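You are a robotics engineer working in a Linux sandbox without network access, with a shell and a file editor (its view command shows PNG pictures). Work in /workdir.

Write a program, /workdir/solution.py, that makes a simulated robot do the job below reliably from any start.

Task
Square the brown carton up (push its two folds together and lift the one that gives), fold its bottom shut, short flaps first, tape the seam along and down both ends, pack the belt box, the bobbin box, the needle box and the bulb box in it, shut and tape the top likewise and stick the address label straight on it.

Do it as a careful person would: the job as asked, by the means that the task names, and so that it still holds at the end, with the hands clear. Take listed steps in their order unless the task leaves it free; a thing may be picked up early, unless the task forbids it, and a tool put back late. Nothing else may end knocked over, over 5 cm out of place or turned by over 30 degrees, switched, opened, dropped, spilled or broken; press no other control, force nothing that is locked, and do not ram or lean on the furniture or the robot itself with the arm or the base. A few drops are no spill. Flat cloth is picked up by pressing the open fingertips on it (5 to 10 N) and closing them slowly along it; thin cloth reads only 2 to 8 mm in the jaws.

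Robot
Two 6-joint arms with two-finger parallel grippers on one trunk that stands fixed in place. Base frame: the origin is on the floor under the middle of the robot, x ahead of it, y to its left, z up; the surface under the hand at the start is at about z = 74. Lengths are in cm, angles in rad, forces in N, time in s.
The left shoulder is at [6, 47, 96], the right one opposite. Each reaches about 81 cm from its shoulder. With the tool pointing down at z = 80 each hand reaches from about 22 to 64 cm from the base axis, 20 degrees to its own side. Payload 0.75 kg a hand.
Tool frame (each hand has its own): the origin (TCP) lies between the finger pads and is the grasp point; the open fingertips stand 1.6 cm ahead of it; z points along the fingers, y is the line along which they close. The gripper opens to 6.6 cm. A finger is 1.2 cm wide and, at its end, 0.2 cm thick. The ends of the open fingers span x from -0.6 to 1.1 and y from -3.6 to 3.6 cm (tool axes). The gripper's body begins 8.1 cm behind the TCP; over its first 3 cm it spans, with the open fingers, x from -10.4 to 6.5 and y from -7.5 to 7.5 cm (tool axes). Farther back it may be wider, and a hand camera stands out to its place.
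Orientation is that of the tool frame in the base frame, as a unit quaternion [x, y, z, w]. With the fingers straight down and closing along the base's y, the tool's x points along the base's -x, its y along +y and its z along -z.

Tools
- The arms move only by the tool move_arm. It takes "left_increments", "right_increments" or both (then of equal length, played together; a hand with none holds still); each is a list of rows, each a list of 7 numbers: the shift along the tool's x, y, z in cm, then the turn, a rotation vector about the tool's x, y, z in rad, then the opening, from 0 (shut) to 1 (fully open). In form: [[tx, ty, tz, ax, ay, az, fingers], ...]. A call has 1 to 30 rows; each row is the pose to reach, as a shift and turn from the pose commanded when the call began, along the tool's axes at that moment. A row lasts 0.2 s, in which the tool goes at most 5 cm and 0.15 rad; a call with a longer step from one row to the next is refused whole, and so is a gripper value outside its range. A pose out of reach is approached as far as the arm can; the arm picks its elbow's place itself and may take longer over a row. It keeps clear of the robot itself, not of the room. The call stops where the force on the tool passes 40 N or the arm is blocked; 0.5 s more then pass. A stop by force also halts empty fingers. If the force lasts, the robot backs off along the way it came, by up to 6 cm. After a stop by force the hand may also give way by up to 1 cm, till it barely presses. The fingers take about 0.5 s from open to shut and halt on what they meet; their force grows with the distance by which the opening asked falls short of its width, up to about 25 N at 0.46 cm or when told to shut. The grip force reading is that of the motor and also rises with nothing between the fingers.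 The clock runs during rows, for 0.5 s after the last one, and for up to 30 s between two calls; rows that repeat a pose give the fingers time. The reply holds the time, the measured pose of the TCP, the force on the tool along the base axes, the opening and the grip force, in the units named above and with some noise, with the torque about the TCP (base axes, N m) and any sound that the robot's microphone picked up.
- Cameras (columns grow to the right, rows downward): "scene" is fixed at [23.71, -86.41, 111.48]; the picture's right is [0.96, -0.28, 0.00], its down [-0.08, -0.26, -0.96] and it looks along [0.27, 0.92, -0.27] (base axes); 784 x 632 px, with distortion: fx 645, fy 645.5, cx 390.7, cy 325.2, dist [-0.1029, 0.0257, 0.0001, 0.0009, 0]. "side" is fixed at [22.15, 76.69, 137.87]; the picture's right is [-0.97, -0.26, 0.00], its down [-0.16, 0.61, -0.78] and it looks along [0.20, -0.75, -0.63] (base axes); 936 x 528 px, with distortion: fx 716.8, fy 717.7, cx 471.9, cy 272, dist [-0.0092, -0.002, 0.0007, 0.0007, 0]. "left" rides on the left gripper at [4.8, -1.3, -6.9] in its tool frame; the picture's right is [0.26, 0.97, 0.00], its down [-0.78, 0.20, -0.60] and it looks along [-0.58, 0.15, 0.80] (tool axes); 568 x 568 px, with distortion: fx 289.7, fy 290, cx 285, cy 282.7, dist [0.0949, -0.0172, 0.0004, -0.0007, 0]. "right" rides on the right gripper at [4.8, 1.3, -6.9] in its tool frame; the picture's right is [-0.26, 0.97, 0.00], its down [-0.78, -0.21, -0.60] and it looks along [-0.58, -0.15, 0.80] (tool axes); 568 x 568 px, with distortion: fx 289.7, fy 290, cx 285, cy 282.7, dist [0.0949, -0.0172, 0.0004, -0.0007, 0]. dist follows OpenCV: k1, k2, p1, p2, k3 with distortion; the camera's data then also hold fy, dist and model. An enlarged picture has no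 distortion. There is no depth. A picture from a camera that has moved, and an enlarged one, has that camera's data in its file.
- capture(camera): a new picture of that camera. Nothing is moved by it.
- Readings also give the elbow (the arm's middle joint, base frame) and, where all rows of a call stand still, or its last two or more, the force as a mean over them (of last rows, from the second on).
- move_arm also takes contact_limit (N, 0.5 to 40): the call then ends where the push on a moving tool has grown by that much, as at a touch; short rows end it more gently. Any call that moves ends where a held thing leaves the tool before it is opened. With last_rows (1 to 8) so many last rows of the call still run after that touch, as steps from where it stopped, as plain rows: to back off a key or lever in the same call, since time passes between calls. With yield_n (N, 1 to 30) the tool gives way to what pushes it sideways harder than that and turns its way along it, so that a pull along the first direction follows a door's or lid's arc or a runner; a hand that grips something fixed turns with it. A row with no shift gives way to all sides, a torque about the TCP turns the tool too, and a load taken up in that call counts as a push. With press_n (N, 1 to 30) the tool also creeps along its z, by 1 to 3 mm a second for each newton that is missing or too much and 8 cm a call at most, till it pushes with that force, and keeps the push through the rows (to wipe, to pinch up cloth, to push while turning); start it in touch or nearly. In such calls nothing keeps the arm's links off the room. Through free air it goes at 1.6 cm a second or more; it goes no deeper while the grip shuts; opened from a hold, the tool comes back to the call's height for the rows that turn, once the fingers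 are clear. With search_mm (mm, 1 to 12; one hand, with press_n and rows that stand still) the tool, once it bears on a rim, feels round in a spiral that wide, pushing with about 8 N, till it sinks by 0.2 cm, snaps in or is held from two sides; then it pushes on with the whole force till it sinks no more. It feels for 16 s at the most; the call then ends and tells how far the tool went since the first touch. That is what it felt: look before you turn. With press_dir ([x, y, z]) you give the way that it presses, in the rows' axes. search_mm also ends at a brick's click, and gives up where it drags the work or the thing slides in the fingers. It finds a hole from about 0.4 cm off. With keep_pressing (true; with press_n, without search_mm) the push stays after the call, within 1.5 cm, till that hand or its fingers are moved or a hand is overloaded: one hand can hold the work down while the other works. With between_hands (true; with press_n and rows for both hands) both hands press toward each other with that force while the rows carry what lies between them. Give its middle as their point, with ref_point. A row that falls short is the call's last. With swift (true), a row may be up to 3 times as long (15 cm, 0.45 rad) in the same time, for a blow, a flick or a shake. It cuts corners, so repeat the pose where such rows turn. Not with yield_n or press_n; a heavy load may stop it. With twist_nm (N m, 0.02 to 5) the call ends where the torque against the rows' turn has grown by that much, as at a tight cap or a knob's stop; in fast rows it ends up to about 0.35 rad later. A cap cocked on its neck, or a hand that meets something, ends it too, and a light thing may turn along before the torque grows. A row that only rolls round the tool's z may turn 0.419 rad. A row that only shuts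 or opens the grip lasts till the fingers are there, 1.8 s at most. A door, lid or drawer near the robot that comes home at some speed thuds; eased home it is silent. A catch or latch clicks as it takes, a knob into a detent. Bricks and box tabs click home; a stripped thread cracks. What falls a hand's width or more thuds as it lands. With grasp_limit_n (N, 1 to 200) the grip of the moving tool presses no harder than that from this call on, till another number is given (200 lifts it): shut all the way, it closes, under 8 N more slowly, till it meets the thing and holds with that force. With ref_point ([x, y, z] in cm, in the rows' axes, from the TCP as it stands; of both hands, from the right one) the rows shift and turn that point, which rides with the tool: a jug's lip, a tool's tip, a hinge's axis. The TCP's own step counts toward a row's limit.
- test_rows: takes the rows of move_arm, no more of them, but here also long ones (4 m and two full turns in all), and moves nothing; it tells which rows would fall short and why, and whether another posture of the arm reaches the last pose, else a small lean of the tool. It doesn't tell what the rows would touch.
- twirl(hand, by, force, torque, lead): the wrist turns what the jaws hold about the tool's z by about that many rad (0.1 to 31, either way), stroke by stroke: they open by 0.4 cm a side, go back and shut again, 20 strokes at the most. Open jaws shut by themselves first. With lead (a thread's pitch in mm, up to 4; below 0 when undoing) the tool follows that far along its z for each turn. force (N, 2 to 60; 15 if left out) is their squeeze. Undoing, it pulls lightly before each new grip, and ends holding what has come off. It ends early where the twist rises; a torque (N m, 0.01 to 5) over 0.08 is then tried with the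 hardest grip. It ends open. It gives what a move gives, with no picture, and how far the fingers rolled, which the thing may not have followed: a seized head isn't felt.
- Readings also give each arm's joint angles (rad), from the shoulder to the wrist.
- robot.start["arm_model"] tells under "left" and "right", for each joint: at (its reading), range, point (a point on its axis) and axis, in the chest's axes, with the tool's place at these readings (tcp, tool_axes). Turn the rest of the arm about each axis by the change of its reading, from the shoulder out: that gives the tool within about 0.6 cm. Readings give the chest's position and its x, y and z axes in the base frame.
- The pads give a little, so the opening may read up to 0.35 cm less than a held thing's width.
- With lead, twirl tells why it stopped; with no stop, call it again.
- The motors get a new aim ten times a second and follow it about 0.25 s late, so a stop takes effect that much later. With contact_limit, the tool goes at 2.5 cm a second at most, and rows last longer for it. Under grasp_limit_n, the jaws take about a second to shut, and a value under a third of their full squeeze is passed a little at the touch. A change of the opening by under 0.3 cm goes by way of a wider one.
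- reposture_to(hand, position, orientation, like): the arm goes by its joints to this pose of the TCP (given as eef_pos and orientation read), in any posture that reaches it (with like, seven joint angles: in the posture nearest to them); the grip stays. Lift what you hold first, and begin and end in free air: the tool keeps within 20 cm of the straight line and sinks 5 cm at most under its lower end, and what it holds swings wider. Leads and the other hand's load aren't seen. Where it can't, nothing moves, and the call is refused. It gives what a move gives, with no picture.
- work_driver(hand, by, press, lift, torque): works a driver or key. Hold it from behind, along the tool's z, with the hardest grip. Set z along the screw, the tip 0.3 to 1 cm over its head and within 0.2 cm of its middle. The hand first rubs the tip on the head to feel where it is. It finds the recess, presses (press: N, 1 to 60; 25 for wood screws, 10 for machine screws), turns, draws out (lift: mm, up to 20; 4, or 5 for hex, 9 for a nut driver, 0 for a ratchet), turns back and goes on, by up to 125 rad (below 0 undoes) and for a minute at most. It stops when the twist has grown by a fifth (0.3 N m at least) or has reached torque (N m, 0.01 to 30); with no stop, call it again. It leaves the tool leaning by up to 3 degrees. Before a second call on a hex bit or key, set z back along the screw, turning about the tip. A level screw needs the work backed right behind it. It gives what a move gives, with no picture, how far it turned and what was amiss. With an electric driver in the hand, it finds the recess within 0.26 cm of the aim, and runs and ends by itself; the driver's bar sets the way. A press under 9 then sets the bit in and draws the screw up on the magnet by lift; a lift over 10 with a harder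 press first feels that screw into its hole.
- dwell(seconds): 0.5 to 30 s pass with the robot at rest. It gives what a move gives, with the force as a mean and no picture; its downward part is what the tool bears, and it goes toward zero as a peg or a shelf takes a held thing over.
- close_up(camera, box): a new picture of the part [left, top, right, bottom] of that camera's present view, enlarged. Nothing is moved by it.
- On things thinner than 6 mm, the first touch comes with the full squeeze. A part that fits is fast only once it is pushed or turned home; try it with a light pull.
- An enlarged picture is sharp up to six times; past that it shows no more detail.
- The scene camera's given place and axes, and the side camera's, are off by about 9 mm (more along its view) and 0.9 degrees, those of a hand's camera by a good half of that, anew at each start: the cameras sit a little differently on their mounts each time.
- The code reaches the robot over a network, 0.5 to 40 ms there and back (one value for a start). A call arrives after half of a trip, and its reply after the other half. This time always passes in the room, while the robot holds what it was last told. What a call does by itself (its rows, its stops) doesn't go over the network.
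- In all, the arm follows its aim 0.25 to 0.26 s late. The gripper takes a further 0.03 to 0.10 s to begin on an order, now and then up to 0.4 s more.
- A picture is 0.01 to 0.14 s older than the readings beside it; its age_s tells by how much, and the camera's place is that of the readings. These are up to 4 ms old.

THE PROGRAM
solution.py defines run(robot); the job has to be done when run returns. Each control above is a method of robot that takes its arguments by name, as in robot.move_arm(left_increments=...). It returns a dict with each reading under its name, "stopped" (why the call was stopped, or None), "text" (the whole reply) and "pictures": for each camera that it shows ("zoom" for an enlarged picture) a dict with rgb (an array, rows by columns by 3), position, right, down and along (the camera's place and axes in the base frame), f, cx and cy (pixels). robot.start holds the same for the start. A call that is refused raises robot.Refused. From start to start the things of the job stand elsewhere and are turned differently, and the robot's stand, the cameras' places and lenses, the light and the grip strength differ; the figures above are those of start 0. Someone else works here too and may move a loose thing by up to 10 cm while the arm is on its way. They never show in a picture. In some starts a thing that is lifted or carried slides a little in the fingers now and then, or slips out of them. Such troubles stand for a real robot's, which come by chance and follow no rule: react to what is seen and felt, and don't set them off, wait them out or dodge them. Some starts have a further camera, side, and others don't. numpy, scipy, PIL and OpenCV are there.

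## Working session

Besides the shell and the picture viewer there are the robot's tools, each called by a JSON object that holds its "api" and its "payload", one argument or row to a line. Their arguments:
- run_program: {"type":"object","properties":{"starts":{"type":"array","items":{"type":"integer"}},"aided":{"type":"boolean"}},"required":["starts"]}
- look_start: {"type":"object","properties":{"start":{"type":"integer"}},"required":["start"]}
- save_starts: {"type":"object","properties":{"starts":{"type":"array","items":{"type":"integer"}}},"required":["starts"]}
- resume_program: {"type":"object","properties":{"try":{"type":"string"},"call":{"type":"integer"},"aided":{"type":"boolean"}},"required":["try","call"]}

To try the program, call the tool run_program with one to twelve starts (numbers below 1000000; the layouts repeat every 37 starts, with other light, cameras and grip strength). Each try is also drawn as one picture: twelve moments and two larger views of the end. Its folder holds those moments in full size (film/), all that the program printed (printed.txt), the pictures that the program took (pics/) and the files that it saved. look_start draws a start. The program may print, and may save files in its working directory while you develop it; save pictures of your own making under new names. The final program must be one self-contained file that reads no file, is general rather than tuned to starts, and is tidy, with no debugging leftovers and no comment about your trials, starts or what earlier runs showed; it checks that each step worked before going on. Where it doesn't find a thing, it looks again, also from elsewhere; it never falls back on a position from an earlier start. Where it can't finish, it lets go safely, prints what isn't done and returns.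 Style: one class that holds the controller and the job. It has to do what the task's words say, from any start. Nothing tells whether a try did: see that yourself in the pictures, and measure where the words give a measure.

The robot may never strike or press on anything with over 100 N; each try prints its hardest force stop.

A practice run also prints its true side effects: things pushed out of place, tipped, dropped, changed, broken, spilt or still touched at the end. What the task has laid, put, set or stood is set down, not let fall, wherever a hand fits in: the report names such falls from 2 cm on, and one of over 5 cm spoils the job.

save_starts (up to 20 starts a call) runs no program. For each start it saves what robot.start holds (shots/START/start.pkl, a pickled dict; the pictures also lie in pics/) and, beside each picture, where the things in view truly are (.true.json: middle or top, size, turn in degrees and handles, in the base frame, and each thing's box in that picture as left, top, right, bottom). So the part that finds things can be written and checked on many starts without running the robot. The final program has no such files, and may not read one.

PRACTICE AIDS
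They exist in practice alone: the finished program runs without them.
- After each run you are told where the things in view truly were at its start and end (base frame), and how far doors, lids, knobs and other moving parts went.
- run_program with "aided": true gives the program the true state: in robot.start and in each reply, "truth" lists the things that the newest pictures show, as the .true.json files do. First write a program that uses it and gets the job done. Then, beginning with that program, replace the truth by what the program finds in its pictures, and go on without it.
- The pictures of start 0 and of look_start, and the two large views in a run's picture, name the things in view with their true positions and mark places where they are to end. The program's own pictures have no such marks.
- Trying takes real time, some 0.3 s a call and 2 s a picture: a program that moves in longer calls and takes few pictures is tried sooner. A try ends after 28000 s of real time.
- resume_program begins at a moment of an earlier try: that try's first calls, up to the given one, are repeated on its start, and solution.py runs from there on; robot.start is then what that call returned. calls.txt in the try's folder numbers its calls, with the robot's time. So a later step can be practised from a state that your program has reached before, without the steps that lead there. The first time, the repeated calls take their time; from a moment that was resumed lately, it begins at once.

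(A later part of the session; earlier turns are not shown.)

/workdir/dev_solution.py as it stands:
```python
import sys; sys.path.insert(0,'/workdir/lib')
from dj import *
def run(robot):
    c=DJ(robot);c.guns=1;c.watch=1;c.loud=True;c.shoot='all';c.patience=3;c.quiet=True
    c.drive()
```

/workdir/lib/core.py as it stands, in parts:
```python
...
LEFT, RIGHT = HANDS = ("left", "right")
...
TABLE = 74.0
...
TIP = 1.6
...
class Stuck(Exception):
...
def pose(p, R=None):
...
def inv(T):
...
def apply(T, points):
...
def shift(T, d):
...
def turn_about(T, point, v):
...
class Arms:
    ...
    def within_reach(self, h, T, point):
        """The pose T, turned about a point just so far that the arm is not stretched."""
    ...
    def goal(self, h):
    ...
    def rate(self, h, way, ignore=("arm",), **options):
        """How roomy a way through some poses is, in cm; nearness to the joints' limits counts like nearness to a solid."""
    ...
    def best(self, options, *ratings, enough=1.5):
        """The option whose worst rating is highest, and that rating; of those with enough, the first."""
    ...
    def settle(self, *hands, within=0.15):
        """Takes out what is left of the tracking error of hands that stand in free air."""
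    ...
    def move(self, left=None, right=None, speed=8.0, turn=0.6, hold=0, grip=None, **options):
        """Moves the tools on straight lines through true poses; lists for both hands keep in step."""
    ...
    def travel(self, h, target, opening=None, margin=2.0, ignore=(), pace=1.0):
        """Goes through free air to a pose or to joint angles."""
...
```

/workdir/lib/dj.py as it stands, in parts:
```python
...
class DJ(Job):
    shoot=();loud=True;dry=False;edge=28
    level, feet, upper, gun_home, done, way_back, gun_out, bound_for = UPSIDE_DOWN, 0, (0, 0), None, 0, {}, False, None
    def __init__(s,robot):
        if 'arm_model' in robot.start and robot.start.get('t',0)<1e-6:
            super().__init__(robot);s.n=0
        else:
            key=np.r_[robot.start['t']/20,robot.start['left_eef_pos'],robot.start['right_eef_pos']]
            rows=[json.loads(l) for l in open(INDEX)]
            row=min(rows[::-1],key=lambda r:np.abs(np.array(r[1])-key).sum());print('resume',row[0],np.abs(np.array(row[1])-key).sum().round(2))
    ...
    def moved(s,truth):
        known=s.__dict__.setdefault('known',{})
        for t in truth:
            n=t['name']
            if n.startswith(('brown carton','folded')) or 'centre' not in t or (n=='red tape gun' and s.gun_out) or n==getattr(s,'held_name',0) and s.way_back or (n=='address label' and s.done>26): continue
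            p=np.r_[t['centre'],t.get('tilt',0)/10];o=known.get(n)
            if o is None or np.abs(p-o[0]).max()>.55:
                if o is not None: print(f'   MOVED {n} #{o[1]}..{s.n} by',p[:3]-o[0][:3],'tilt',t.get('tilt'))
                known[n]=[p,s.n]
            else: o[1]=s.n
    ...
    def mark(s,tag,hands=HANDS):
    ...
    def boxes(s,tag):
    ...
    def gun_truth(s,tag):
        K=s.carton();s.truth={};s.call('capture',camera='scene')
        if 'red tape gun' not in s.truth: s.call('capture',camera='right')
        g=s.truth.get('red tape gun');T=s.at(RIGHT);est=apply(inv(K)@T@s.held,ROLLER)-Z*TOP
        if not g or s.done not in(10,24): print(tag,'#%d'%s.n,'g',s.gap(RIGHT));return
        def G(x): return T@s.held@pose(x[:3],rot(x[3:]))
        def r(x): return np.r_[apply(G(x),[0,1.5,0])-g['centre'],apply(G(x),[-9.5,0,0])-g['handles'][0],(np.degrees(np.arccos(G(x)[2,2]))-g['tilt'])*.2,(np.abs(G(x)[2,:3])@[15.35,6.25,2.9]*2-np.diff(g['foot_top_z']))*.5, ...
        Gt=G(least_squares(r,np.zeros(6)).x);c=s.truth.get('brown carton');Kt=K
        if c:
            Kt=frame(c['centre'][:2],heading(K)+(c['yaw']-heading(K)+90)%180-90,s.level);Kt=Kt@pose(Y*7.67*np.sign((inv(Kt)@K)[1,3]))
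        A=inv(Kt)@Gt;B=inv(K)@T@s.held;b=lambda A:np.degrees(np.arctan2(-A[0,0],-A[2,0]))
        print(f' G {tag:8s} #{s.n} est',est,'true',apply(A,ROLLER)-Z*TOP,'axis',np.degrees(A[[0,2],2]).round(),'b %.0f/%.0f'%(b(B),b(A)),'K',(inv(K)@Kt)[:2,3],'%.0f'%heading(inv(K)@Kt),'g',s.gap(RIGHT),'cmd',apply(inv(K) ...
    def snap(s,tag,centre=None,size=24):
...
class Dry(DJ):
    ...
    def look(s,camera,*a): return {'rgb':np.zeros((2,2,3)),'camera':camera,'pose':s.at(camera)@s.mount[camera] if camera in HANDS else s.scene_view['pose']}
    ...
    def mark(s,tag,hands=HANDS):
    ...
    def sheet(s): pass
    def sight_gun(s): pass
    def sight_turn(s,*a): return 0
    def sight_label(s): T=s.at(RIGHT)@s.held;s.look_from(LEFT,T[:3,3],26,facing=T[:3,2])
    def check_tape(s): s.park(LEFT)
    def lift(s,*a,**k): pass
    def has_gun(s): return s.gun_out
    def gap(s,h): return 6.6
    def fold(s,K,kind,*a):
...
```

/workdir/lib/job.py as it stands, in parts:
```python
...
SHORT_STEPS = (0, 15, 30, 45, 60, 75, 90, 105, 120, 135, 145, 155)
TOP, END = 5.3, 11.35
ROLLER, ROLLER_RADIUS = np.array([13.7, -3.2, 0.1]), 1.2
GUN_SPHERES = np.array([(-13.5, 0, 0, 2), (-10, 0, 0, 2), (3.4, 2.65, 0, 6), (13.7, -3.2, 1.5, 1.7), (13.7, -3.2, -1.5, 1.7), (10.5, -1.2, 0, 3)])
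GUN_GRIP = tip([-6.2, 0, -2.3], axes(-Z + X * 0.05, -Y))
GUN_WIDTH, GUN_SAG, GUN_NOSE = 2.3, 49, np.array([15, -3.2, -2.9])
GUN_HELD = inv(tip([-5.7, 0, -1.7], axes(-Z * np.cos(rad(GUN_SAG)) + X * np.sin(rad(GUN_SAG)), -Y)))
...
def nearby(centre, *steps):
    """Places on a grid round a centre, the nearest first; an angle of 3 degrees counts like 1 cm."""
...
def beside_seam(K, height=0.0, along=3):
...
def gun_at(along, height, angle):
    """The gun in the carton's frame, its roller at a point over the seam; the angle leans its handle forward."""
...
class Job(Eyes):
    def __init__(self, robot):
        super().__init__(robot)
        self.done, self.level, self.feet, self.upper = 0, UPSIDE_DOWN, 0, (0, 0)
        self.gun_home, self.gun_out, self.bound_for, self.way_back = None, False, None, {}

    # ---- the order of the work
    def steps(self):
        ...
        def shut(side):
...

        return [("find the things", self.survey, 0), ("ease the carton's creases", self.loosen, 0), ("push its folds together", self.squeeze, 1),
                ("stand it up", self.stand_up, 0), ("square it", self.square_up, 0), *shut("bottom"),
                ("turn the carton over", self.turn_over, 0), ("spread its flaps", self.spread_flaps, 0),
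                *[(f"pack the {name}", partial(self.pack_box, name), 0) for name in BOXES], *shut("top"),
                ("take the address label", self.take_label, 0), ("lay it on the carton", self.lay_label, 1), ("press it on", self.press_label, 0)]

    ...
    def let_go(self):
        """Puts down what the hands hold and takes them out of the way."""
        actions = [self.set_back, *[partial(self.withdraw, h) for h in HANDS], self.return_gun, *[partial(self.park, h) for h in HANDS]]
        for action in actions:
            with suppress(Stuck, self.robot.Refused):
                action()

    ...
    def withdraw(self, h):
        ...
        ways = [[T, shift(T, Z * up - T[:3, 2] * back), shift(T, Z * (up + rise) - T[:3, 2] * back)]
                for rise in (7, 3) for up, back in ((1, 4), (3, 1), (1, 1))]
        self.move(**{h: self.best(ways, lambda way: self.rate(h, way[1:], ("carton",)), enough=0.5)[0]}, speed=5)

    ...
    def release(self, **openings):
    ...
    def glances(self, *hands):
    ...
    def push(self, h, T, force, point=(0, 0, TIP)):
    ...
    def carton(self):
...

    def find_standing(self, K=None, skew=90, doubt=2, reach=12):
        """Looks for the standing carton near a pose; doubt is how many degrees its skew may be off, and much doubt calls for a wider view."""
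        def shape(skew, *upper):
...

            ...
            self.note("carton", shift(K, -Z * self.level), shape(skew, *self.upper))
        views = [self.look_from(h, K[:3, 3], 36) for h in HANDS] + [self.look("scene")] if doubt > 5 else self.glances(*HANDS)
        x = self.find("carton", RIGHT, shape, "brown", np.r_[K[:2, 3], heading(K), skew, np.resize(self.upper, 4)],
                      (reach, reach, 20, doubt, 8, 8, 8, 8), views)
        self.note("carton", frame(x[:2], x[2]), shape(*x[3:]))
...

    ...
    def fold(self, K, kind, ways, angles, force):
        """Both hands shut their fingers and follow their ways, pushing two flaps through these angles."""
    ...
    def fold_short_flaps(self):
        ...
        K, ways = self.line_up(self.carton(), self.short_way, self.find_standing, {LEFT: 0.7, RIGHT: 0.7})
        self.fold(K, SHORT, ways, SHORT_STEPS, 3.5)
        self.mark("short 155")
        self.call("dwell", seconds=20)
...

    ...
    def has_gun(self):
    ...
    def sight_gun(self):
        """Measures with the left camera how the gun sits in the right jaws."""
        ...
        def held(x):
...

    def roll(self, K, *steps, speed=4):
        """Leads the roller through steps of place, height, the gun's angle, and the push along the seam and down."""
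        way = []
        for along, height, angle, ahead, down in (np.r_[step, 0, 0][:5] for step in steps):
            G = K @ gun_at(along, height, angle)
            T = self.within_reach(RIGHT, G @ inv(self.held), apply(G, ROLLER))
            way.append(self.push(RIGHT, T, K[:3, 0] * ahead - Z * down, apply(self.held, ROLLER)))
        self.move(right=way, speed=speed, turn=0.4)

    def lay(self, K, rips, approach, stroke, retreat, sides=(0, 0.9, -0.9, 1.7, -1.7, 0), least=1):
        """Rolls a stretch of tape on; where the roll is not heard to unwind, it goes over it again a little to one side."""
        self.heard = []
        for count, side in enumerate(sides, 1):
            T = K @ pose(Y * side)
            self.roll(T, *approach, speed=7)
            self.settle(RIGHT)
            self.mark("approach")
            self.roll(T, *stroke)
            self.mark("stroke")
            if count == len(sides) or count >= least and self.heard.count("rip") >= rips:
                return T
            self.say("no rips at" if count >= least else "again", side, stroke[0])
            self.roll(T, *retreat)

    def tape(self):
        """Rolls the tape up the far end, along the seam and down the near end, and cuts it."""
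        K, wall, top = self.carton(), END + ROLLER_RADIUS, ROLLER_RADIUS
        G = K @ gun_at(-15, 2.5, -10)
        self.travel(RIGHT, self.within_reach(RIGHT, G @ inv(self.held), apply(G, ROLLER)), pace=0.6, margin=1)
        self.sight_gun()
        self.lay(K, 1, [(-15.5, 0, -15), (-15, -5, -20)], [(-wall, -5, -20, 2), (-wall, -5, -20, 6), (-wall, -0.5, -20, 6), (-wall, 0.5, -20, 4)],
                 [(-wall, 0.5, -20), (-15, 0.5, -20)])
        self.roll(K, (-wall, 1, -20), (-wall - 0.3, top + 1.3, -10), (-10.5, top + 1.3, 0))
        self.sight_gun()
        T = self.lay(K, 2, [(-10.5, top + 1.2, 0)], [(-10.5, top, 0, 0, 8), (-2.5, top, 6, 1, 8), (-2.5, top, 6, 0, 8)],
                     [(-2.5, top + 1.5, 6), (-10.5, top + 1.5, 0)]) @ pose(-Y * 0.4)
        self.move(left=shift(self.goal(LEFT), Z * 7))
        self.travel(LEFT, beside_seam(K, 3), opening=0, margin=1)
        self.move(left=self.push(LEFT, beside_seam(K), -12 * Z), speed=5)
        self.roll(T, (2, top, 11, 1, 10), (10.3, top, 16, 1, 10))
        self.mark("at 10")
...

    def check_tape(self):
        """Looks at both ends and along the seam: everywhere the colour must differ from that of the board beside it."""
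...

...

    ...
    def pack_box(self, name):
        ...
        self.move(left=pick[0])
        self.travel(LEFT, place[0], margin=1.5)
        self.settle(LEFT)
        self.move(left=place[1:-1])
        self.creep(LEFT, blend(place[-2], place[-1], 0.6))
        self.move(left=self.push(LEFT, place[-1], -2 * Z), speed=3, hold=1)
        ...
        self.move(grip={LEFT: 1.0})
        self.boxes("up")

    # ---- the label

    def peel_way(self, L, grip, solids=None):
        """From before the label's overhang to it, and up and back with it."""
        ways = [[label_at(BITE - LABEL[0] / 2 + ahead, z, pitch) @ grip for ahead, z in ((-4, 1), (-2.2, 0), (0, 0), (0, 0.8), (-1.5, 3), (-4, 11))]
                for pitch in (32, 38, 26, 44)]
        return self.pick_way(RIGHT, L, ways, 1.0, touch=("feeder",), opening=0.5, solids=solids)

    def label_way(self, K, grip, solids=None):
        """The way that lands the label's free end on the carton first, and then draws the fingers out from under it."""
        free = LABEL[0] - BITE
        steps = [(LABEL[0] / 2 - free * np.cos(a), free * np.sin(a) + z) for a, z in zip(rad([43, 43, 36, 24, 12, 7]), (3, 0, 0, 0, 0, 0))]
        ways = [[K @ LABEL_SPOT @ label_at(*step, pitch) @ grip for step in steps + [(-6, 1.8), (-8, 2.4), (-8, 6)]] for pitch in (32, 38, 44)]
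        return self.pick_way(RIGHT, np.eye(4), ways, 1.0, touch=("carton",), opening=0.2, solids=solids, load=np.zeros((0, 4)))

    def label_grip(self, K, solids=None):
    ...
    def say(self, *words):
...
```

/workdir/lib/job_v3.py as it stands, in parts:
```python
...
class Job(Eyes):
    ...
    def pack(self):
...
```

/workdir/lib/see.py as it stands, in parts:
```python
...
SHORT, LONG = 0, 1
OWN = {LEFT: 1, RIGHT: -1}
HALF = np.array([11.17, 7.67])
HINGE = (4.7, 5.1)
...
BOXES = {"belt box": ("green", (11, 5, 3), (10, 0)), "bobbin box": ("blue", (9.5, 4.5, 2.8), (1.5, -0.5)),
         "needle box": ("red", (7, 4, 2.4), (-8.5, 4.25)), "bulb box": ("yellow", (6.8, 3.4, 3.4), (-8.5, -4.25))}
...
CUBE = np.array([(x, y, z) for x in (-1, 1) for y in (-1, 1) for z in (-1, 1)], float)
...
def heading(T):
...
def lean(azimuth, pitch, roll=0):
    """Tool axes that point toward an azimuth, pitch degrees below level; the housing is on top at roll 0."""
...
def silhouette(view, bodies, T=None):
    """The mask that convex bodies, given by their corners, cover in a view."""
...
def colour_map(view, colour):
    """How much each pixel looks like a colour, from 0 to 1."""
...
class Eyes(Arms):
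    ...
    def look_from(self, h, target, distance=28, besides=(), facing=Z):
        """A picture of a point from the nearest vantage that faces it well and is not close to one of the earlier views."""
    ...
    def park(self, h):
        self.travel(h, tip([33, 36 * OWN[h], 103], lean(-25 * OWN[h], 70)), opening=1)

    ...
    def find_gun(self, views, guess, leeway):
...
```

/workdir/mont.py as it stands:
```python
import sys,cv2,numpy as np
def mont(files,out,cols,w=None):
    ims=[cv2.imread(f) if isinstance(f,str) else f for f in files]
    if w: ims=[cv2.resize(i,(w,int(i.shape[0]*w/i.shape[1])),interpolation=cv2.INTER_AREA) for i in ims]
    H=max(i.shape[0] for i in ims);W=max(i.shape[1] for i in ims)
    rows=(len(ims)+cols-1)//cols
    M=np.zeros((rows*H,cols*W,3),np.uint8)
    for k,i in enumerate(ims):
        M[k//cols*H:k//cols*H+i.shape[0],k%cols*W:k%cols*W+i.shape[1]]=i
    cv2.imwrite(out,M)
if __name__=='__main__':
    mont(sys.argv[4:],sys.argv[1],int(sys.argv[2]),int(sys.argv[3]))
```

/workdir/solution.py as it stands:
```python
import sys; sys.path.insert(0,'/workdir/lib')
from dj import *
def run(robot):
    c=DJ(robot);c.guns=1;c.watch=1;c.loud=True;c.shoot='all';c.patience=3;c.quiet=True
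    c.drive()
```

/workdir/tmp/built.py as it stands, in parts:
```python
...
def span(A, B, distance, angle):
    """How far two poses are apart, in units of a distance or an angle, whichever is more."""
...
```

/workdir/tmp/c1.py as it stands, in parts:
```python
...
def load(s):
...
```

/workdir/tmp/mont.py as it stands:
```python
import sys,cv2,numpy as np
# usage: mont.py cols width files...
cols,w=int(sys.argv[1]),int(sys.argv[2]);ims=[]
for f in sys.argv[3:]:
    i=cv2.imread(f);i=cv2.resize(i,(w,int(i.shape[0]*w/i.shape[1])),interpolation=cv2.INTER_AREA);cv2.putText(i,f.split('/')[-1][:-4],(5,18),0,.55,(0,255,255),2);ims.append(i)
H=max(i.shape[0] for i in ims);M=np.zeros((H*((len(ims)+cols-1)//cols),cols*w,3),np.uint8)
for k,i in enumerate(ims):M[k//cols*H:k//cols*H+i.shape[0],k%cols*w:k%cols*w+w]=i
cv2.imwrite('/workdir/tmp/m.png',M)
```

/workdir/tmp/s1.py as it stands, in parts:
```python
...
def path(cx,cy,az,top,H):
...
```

View /workdir/tmp/m.png

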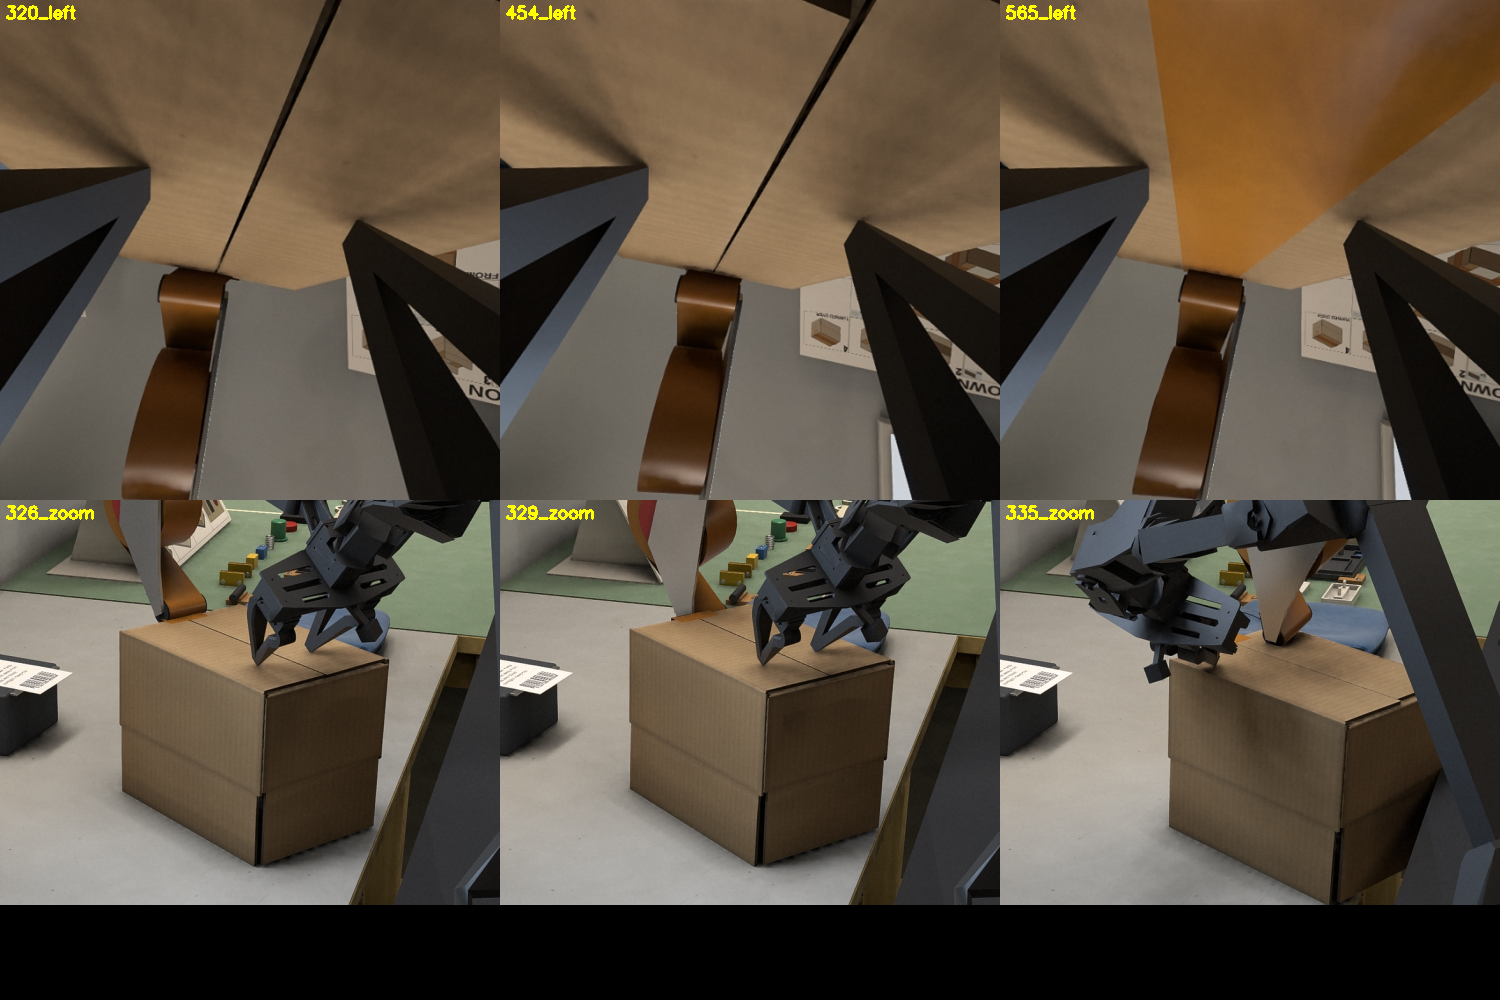

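```bash
cd /workdir; cp lib/job.py lib/job_v6.py; cp lib/see.py tmp/see_v6.py; cp lib/core.py tmp/core_v6.py
python - <<'E'
import re
p='lib/job.py'; s=open(p).read()
def rep(a,b,n=1):
    global s
    assert s.count(a)>=1,a
    s=s.replace(a,b) if n==0 else s.replace(a,b,n)
rep('''ROLLER, ROLLER_RADIUS = np.array([13.7, -3.2, 0.1]), 1.2
''','''ROLLER, ROLLER_RADIUS = np.array([13.7, -3.2, 0.1]), 1.2
# the way the roller goes when the gun's handle gives between the jaws
PRY = np.array([0.16, 0.99, 0])
''')
rep('''        self.gun_home, self.gun_out, self.bound_for, self.way_back = None, False, None, {}
''','''        self.gun_home, self.gun_out, self.pried, self.bound_for, self.way_back = None, False, 0.0, None, {}
''')
rep('''*[partial(self.withdraw, h) for h in HANDS], self.return_gun''','''*[partial(self.withdraw, h) for h in (RIGHT, LEFT)], self.return_gun''')
rep('''for rise in (7, 3) for up''','''for rise in (11, 7, 3) for up''')
a=s.index('    def roll(self, K, *steps'); b=s.index('    def check_tape(self)')
s=s[:a]+'''    def roll(self, K, *steps, speed=4):
        """Leads the roller through steps of place, height, the gun's angle, and the push along the seam and down.
        Tells how far the roller would be from the last place if the gun had not given in the jaws."""
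        way, roller = [], ROLLER + PRY * self.pried
        for along, height, angle, ahead, down in (np.r_[step, 0, 0][:5] for step in steps):
            G = K @ gun_at(along, height, angle) @ pose(ROLLER - roller)
            T = self.within_reach(RIGHT, G @ inv(self.held), apply(G, roller))
            way.append(self.push(RIGHT, T, K[:3, 0] * ahead - Z * down, apply(self.held, roller)))
        self.move(right=way, speed=speed, turn=0.4)
        miss = apply(inv(K) @ self.at(RIGHT) @ self.held, roller) - [along, 0, TOP + height]
        if np.linalg.norm(miss) > 4.5 or abs(self.gap(RIGHT) - GUN_WIDTH) > 0.5:
            raise Stuck("the gun has shifted in the jaws")
        return miss

    def feel_wall(self, K, step):
        """Presses the roller on an end wall till the handle gives no more."""
        for attempt in range(3):
            give = -self.roll(K, step)[0] / (gun_at(*step[:3])[0, :3] @ PRY)
            self.pried = np.clip(self.pried + give, -3.6, 3.6)
            self.say("pried", self.pried)
            if abs(give) < 0.6:
                return

    def lay(self, K, rips, approach, stroke, retreat, sides=(0, -0.9, 0.9, -1.7, 1.7)):
        """Rolls a stretch of tape on; where the roll is not heard to unwind, it goes over it again a little to one side."""
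        self.heard = []
        for side in sides:
            T = K @ pose(Y * side)
            self.roll(T, *approach, speed=7)
            self.settle(RIGHT)
            self.mark("approach")
            if abs(stroke[0][0]) > END:
                self.feel_wall(T, stroke[0])
                self.mark("felt")
            self.roll(T, *stroke)
            self.mark("stroke")
            if self.heard.count("rip") >= rips or side == sides[-1]:
                return T if "rip" in self.heard else K
            self.say("no rips at", side, stroke[0])
            self.roll(T, *retreat)

    def tape(self):
        """Rolls the tape up the far end, along the seam and down the near end, and cuts it."""
        K, wall, top = self.carton(), END + ROLLER_RADIUS, ROLLER_RADIUS
        G = K @ gun_at(-15, 2.5, -10)
        self.travel(RIGHT, self.within_reach(RIGHT, G @ inv(self.held), apply(G, ROLLER)), pace=0.6, margin=1)
        self.sight_gun()
        self.pried = 0.0
        T = self.lay(K, 1, [(-15.3, 0, -15), (-14.8, -5.3, -20)], [(-wall, height, -20, 4.2) for height in (-5.3, -5.8, -0.6)], [(-14.8, -0.6, -20)])
        self.roll(T, (-wall - 0.3, -0.2, -20), (-wall - 0.3, top + 1.5, -12))
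        self.pried *= 0.3
        T = self.lay(T, 2, [(-9.9, top + 1.5, 0)], [(-9.9, top, 0, 0, 8), (-2.5, top, 6, 1, 8), (-2.5, top, 6, 0, 8)],
                     [(-2.5, top + 1.5, 6)]) @ pose(-Y * 0.5)
        self.move(left=shift(self.goal(LEFT), Z * 7))
        self.travel(LEFT, beside_seam(K, 3), opening=0, margin=1)
        self.move(left=self.push(LEFT, beside_seam(K), -12 * Z), speed=5)
        self.pried = 0.0
        self.roll(T, (2, top, 11, 1, 10), (9.8, top, 16, 1, 10))
        self.mark("at 10")
        self.roll(T, (11.8, top, 45, 1, 6), (wall, top + 0.3, 48), (wall + 1.2, top, 55))
        self.lay(T, 2, [(wall + 1.2, -1.2, 57)], [(wall, -1.2, 57, -4.2), (wall, -0.8, 57, -4.2), (wall, -6.6, 57, -4.2, 1)], [(wall + 1.2, -6, 57)],
                 (-0.5, -1.3, 0.3, -2))
        self.cut(K)
        self.move(left=shift(self.goal(LEFT), Z * 7))

    def cut(self, K):
        """Tips the gun back and draws it away from the near end till the tape is heard to snap."""
        self.heard, self.pried, wall = [], 0.0, END + ROLLER_RADIUS
        self.roll(K, (wall, -6, 50), (wall + 2, -6.5, 30), (18, -5, 22), speed=6)
        for at in ((19, 1, 15), (19, 5, 10), (22, 5, 10)):
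            if "snap" not in self.heard:
                self.roll(K, at, speed=6)
        self.mark("cut")

    def lowering_way(self, G):
        """The way that sets the gun's head down and lowers the handle, which swings back in the jaws, till the gun lies at G."""
        R, pad = (G @ GUN_GRIP)[:3, :3], np.array([0, 0, 1.0])
        sag = np.arcsin(-(R @ self.held[:3, 0])[2])
        grips = [apply(turn_about(G, apply(G, GUN_NOSE), G[:3, 1] * a) @ inv(self.held), pad) for a in np.linspace(sag, 0, 6)]
        arc = [pose(np.maximum(p - R @ pad, [-99, -99, TABLE + TIP + 0.6]), R) for p in grips]
        return [shift(arc[0], Z * 4), *arc, shift(arc[-1], Z * 10)]

    def return_gun(self):
        """Puts the gun back as near to its place as the arm can."""
        if not self.has_gun():
            return
        places = [self.gun_home @ T for T in nearby([-1, 0, 0], (-1.5, 0, 1.5), (-1.5, 0, 1.5), np.arange(-15, 16, 3))]
        G = self.best(places, lambda G: self.rate(RIGHT, self.lowering_way(G), ("arm", "gun", "table"), opening=0.8, load=np.zeros((0, 4))), enough=0.3)[0]
        way = self.lowering_way(G)
        self.travel(RIGHT, way[0], pace=0.6, margin=1)
        self.settle(RIGHT)
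        self.mark("over its place")
        self.move(right=way[1:-1], speed=5, hold=1)
        self.mark("laid")
        self.release(right=0.8)
        self.gun_out = False
        self.move(right=way[-1])
        self.find_gun([self.look(RIGHT)], np.r_[G[:2, 3], heading(G)], (6, 6, 20))

'''+s[b:]
rep('''        self.fold(K, SHORT, ways, SHORT_STEPS, 3.5)
''','''        if not self.fold(K, SHORT, ways, SHORT_STEPS, 3.5):
            raise Stuck("they do not go down")
''')
open(p,'w').write(s)
p='lib/see.py'; s=open(p).read()
rep('''lean(-25 * OWN[h], 70)), opening=1)''','''lean(-25 * OWN[h], 70)), opening=None if len(self.load[h]) else 1)''')
open(p,'w').write(s)
p='lib/dj.py'; s=open(p).read()
rep("est=apply(inv(K)@T@s.held,ROLLER)-Z*TOP","est=apply(inv(K)@T@s.held,ROLLER+PRY*s.pried)-Z*TOP")
rep("'cmd',apply(inv(K)@s.goal(RIGHT)@s.held,ROLLER)-Z*TOP)","'cmd',apply(inv(K)@s.goal(RIGHT)@s.held,ROLLER+PRY*s.pried)-Z*TOP)")
rep("shoot=();loud=True;","pried=0.0;shoot=();loud=True;")
open(p,'w').write(s)
E
grep -h "fold short by" runs/09[5-9]_start*/log.txt | awk '{print $4}' | paste - - | sort -n | tail -8; grep -h "^up " runs/099_start2[1245]/log.txt | cut -c1-260; cat dryall.sh; cat dry.py
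```

```text
0.65	0.32
0.66	0.12
0.68	0.02
0.68	0.33
0.7	0.16
0.76	0.01
0.8	0.32
1.94	1.83
up 405 tip [39.7 -7.5 95.5] [36.4, -5.7] bel[39.3, -6.1, 76.3]t10
up 430 tip [33.8 -8.1 95. ] [36.5, -5.9] bel[40.8, -6.2, 76.3]t0 bob[33.5, -6.9, 76.1]t9
up 453 tip [37.  -6.3 94.7] [36.6, -5.9] bel[40.6, -6.2, 76.4]t11 bob[33.5, -6.9, 76.1]t8 nee[36.5, -6.6, 78.6]t2
up 479 tip [37.  -5.3 95.6] [36.6, -5.9] bel[40.6, -6.2, 76.4]t12 bob[33.5, -6.9, 76.1]t8 nee[36.5, -6.7, 78.6]t2 bul[36.6, -5.7, 81.5]t2
up 421 tip [39.3 -8.  94.6] [35.8, -5.4] bel[38.2, -7.4, 76.2]t7
up 447 tip [33.3 -9.  95.1] [36.5, -5.5] bel[39.0, -7.5, 76.1]t6 bob[32.1, -7.1, 76.1]t0
up 472 tip [36.3 -8.2 94.8] [36.5, -5.5] bel[38.8, -7.5, 76.1]t6 bob[32.1, -7.1, 76.1]t0 nee[35.3, -6.7, 78.7]t1
up 497 tip [36.4 -5.9 95.1] [36.5, -5.5] bel[38.8, -7.5, 76.1]t6 bob[32.1, -7.1, 76.1]t0 nee[35.3, -6.8, 78.7]t1 bul[35.3, -6.4, 81.6]t1
up 416 tip [38.8 -3.5 94.7] [36.2, -1.9] bel[39.1, -2.1, 76.3]t10
up 442 tip [32.3 -4.3 95.2] [36.6, -2.0] bel[39.7, -2.2, 76.3]t9 bob[33.0, -3.7, 76.2]t1
up 467 tip [35.7 -2.  94.8] [36.6, -2.0] bel[39.7, -2.2, 76.2]t7 bob[33.2, -3.6, 76.2]t10 nee[36.5, -1.8, 78.7]t3
up 492 tip [35.2 -1.9 95.3] [36.6, -2.0] bel[39.7, -2.2, 76.2]t7 bob[33.2, -3.6, 76.1]t9 nee[36.5, -1.8, 78.6]t3 bul[36.1, -2.0, 81.5]t3
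up 440 tip [38.9 -4.6 95.2] [36.1, -2.2] bel[38.7, -2.8, 76.3]t10
up 468 tip [32.3 -5.2 94.9] [36.5, -2.4] bel[39.3, -2.8, 76.2]t8 bob[32.5, -3.6, 76.2]t1
up 495 tip [35.6 -1.9 94.9] [36.5, -2.4] bel[39.3, -2.8, 76.2]t7 bob[32.6, -3.6, 76.2]t2 nee[35.9, -2.0, 78.7]t0
up 523 tip [35.4 -2.8 95.7] [36.3, -4.8] bel[39.1, -5.4, 76.2]t6 bob[32.4, -5.9, 76.1]t1 nee[35.7, -4.5, 78.7]t0 bul[35.7, -1.8, 81.6]t0
#!/bin/bash
cd /workdir; export OMP_NUM_THREADS=1 OPENBLAS_NUM_THREADS=1
L=${@:-$(ls tmp/surveys | sed 's/.pkl//')}
mkdir -p tmp/dry; echo $L | tr ' ' '\n' | xargs -P2 -I{} sh -c 'python dry.py tmp/surveys/{}.pkl > tmp/dry/{}.txt 2>&1'
for i in $L; do echo "$i $(grep -E 'Could not|   at |Error|tight|real' tmp/dry/$i.txt | tr -s ' ' | tr '\n' '|' | cut -c1-200)"; done
import sys; sys.path.insert(0,'/workdir/lib')
from dj import *
import job
job.locate=lambda views,shape,colour,guess,leeway,least=0: np.array(guess,float)+np.eye(len(guess))[-2]*9
paths=sys.argv[1:] or sorted(glob.glob('/workdir/tmp/surveys/*.pkl'))
for p in paths:
    print('##',p.split('/')[-1],end=' ');c=Dry(p);c.loud=len(paths)<8;c.drive(os.environ.get('UNTIL'))
```

```bash
cd /workdir; for r in 21 25; do ls runs/099_start$r/pics | grep -E "_left.png" | tr '\n' ' ' | tail -c 420; echo; done; grep -E "^== 1[5-9]" runs/099_start2[15]/log.txt
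```

```text
png 362_left.png 364_left.png 372_left.png 389_left.png 396_left.png 405_left.png 409_left.png 414_left.png 432_left.png 435_left.png 440_left.png 457_left.png 460_left.png 464_left.png 480_left.png 483_left.png 488_left.png 506_left.png 514_left.png 523_left.png 532_left.png 551_left.png 562_left.png 584_left.png 590_left.png 601_left.png 653_left.png 658_left.png 660_left.png 683_left.png 685_left.png 706_left.png 
png 441_left.png 444_left.png 450_left.png 469_left.png 472_left.png 475_left.png 479_left.png 497_left.png 500_left.png 503_left.png 507_left.png 524_left.png 527_left.png 530_left.png 534_left.png 552_left.png 560_left.png 566_left.png 575_left.png 582_left.png 595_left.png 605_left.png 625_left.png 632_left.png 643_left.png 696_left.png 701_left.png 703_left.png 727_left.png 729_left.png 731_left.png 751_left.png 
runs/099_start21/log.txt:== 15 spread its flaps #380
runs/099_start21/log.txt:== 16 pack the belt box #406
runs/099_start21/log.txt:== 17 pack the bobbin box #431
runs/099_start21/log.txt:== 18 pack the needle box #454
runs/099_start21/log.txt:== 19 pack the bulb box #480
runs/099_start25/log.txt:== 15 spread its flaps #410
runs/099_start25/log.txt:== 16 pack the belt box #441
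runs/099_start25/log.txt:== 17 pack the bobbin box #469
runs/099_start25/log.txt:== 18 pack the needle box #496
runs/099_start25/log.txt:== 19 pack the bulb box #524
```

```bash
cd /workdir; python tmp/mont.py 4 380 runs/099_start21/pics/{432,457,480,506}_left.png runs/099_start25/pics/{469,497,524,552}_left.png
```

```text
(no output)
```

View /workdir/tmp/m.png

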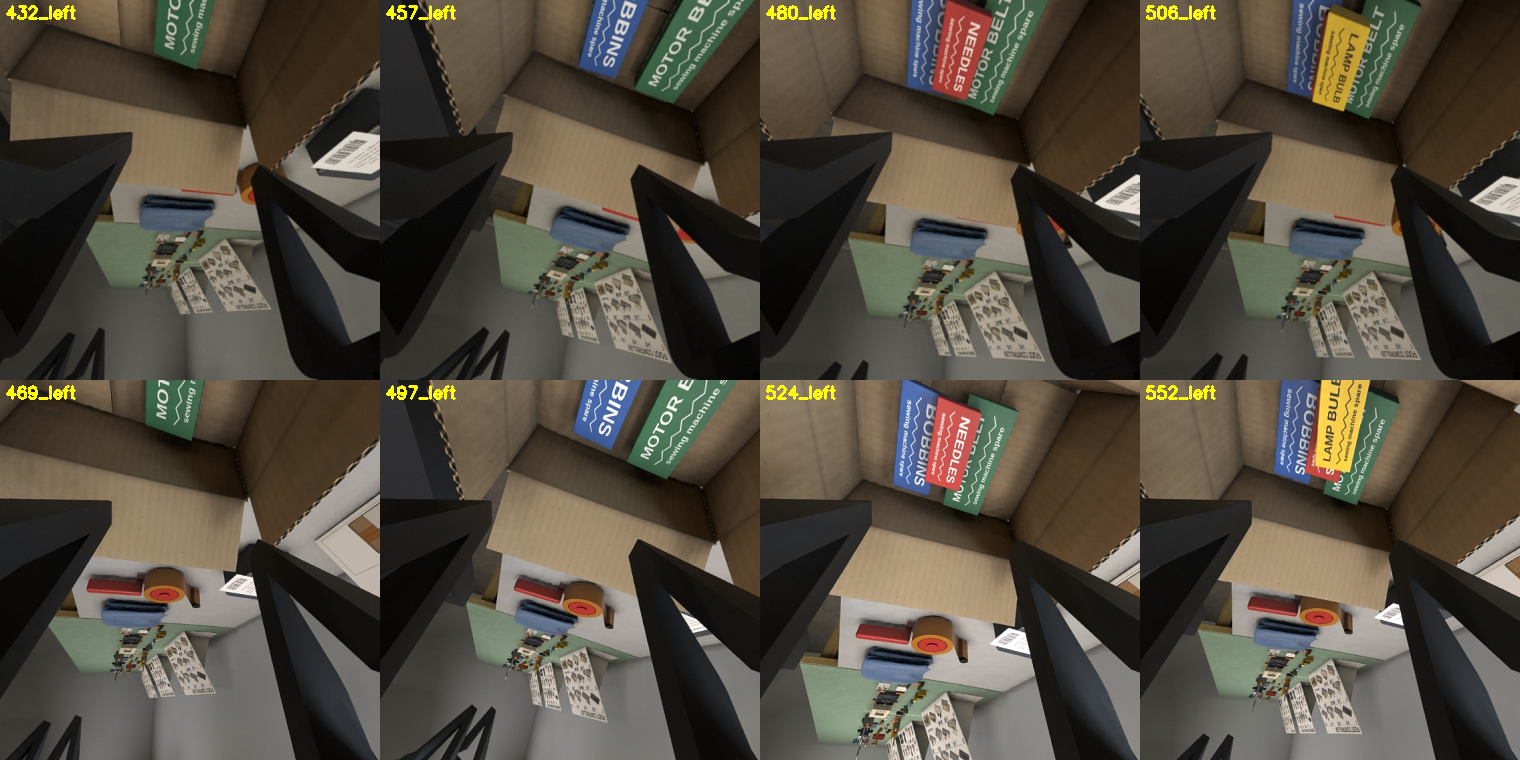

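```bash
cd /workdir; python - <<'E'
import sys; sys.path.insert(0,'lib')
from dj import *
for r,ns in ((21,(432,457,480,506)),(25,(469,497,524,552))):
    st=pickle.load(open(sorted(glob.glob(f'runs/099_start{r}/s[0-9]*.pkl'))[0],'rb'))
    for n in ns:
        im=cv2.imread(f'runs/099_start{r}/pics/{n}_left.png')[:230,:,::-1]
        v={'rgb':im,'grey':st['grey']['left'],'hidden':np.zeros(im.shape[:2],bool)}
        print(r,n,[int((colour_map(v,c)>.5).sum()) for c in('green','blue','red','yellow')])
p='lib/job.py'; s=open(p).read()
def rep(a,b):
    global s
    assert s.count(a)==1,a
    s=s.replace(a,b)
rep('''                *[(f"pack the {name}", partial(self.pack_box, name), 0) for name in BOXES], *shut("top"),
''','''                *[step for name in BOXES for step in pack(name)], *shut("top"),
''')
rep('''        return [("find the things"''','''        def pack(name):
            return [(f"pack the {name}", partial(self.pack_box, name), 0), (f"see the {name} in the carton", partial(self.check_box, name), 1)]

        return [("find the things"''')
rep('''        self.travel(LEFT, place[0], margin=1.5)
        self.settle(LEFT)
''','''        self.travel(LEFT, place[0], margin=1.5)
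        self.confirm_carton()
        self.settle(LEFT)
''')
rep('''        self.boxes("up")
''','''        self.boxes("up")

    def confirm_carton(self):
        """Looks from afar whether the carton still stands where it was measured."""
        K, place, solids = self.carton(), self.places["carton"], self.solids
        if span(K, self.find_standing(hands=(RIGHT,)), 2, 0.14) > 1:
            raise Stuck("the carton has been moved")
        self.places["carton"], self.solids = place, solids

    def check_box(self, name):
        """Looks for a box's colour inside the carton."""
        K, views = self.find_standing(), [self.look(LEFT)]
        while (colour_map(views[-1], BOXES[name][0]) * silhouette(views[-1], [apply(K, CUBE * [*HALF, HINGE[SHORT]])])).sum() < 700:
            if len(views) == 3:
                raise Stuck("it is not there")
            views.append(self.look_from(LEFT, K[:3, 3], 24, views))
''')
rep('''    def find_standing(self, K=None, skew=90, doubt=2, reach=12):''','''    def find_standing(self, K=None, skew=90, doubt=2, hands=HANDS):''')
rep('''if doubt > 5 else self.glances(*HANDS)''','''if doubt > 5 else self.glances(*hands)''')
rep('''(reach, reach, 20, doubt''','''(12, 12, 20, doubt''')
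open(p,'w').write(s)
p='lib/dj.py'; s=open(p).read()
s=s.replace("s.done not in(10,24)","s.done not in(10,28)").replace("s.done>26","s.done>30")
s=s.replace("    def check_tape(s): s.park(LEFT)\n","    def check_tape(s): s.park(LEFT)\n    def check_box(s,n): pass\n")
s=s.replace("def gap(s,h): return 6.6","def gap(s,h): return 2.3 if h==RIGHT and s.gun_out else 6.6")
s=s.replace("    def sight_gun(s): pass\n","    def sight_gun(s): pass\n    def feel_wall(s,K,step): s.pried=(2 if step[0]>0 else -1.5)*np.sign(-gun_at(*step[:3])[0,:3]@PRY*-1)\n")
open(p,'w').write(s)
E
grep -n "reach=" lib/job.py; ./dryall.sh 00 03 05 08 2>&1 | cut -c1-220; ls tmp/surveys | tr '\n' ' '
```

```text
21 432 [6184, 0, 0, 0]
21 457 [12140, 7089, 0, 0]
21 480 [7644, 4480, 8836, 0]
21 506 [8530, 4870, 302, 7986]
25 469 [5982, 0, 0, 0]
25 497 [11587, 6730, 0, 0]
25 524 [6523, 6646, 7718, 0]
25 552 [6417, 6097, 1308, 8133]
00 real 26s|
03 real 50s|
05 real 34s|
08 real 40s|
00.pkl 01.pkl 02.pkl 03.pkl 04.pkl 05.pkl 06.pkl 07.pkl 08.pkl 09.pkl 10.pkl 11.pkl 12.pkl 13.pkl 14.pkl 15.pkl 16.pkl 17.pkl 18.pkl 19.pkl 20.pkl 21.pkl 22.pkl 23.pkl 24.pkl 25.pkl 26.pkl 27.pkl 28.pkl 29.pkl 30.pkl 31.pkl 32.pkl 33.pkl 34.pkl 35.pkl 36.pkl 
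```

```bash
cd /workdir; cp dev_solution.py solution.py
```

```text
(no output)
```

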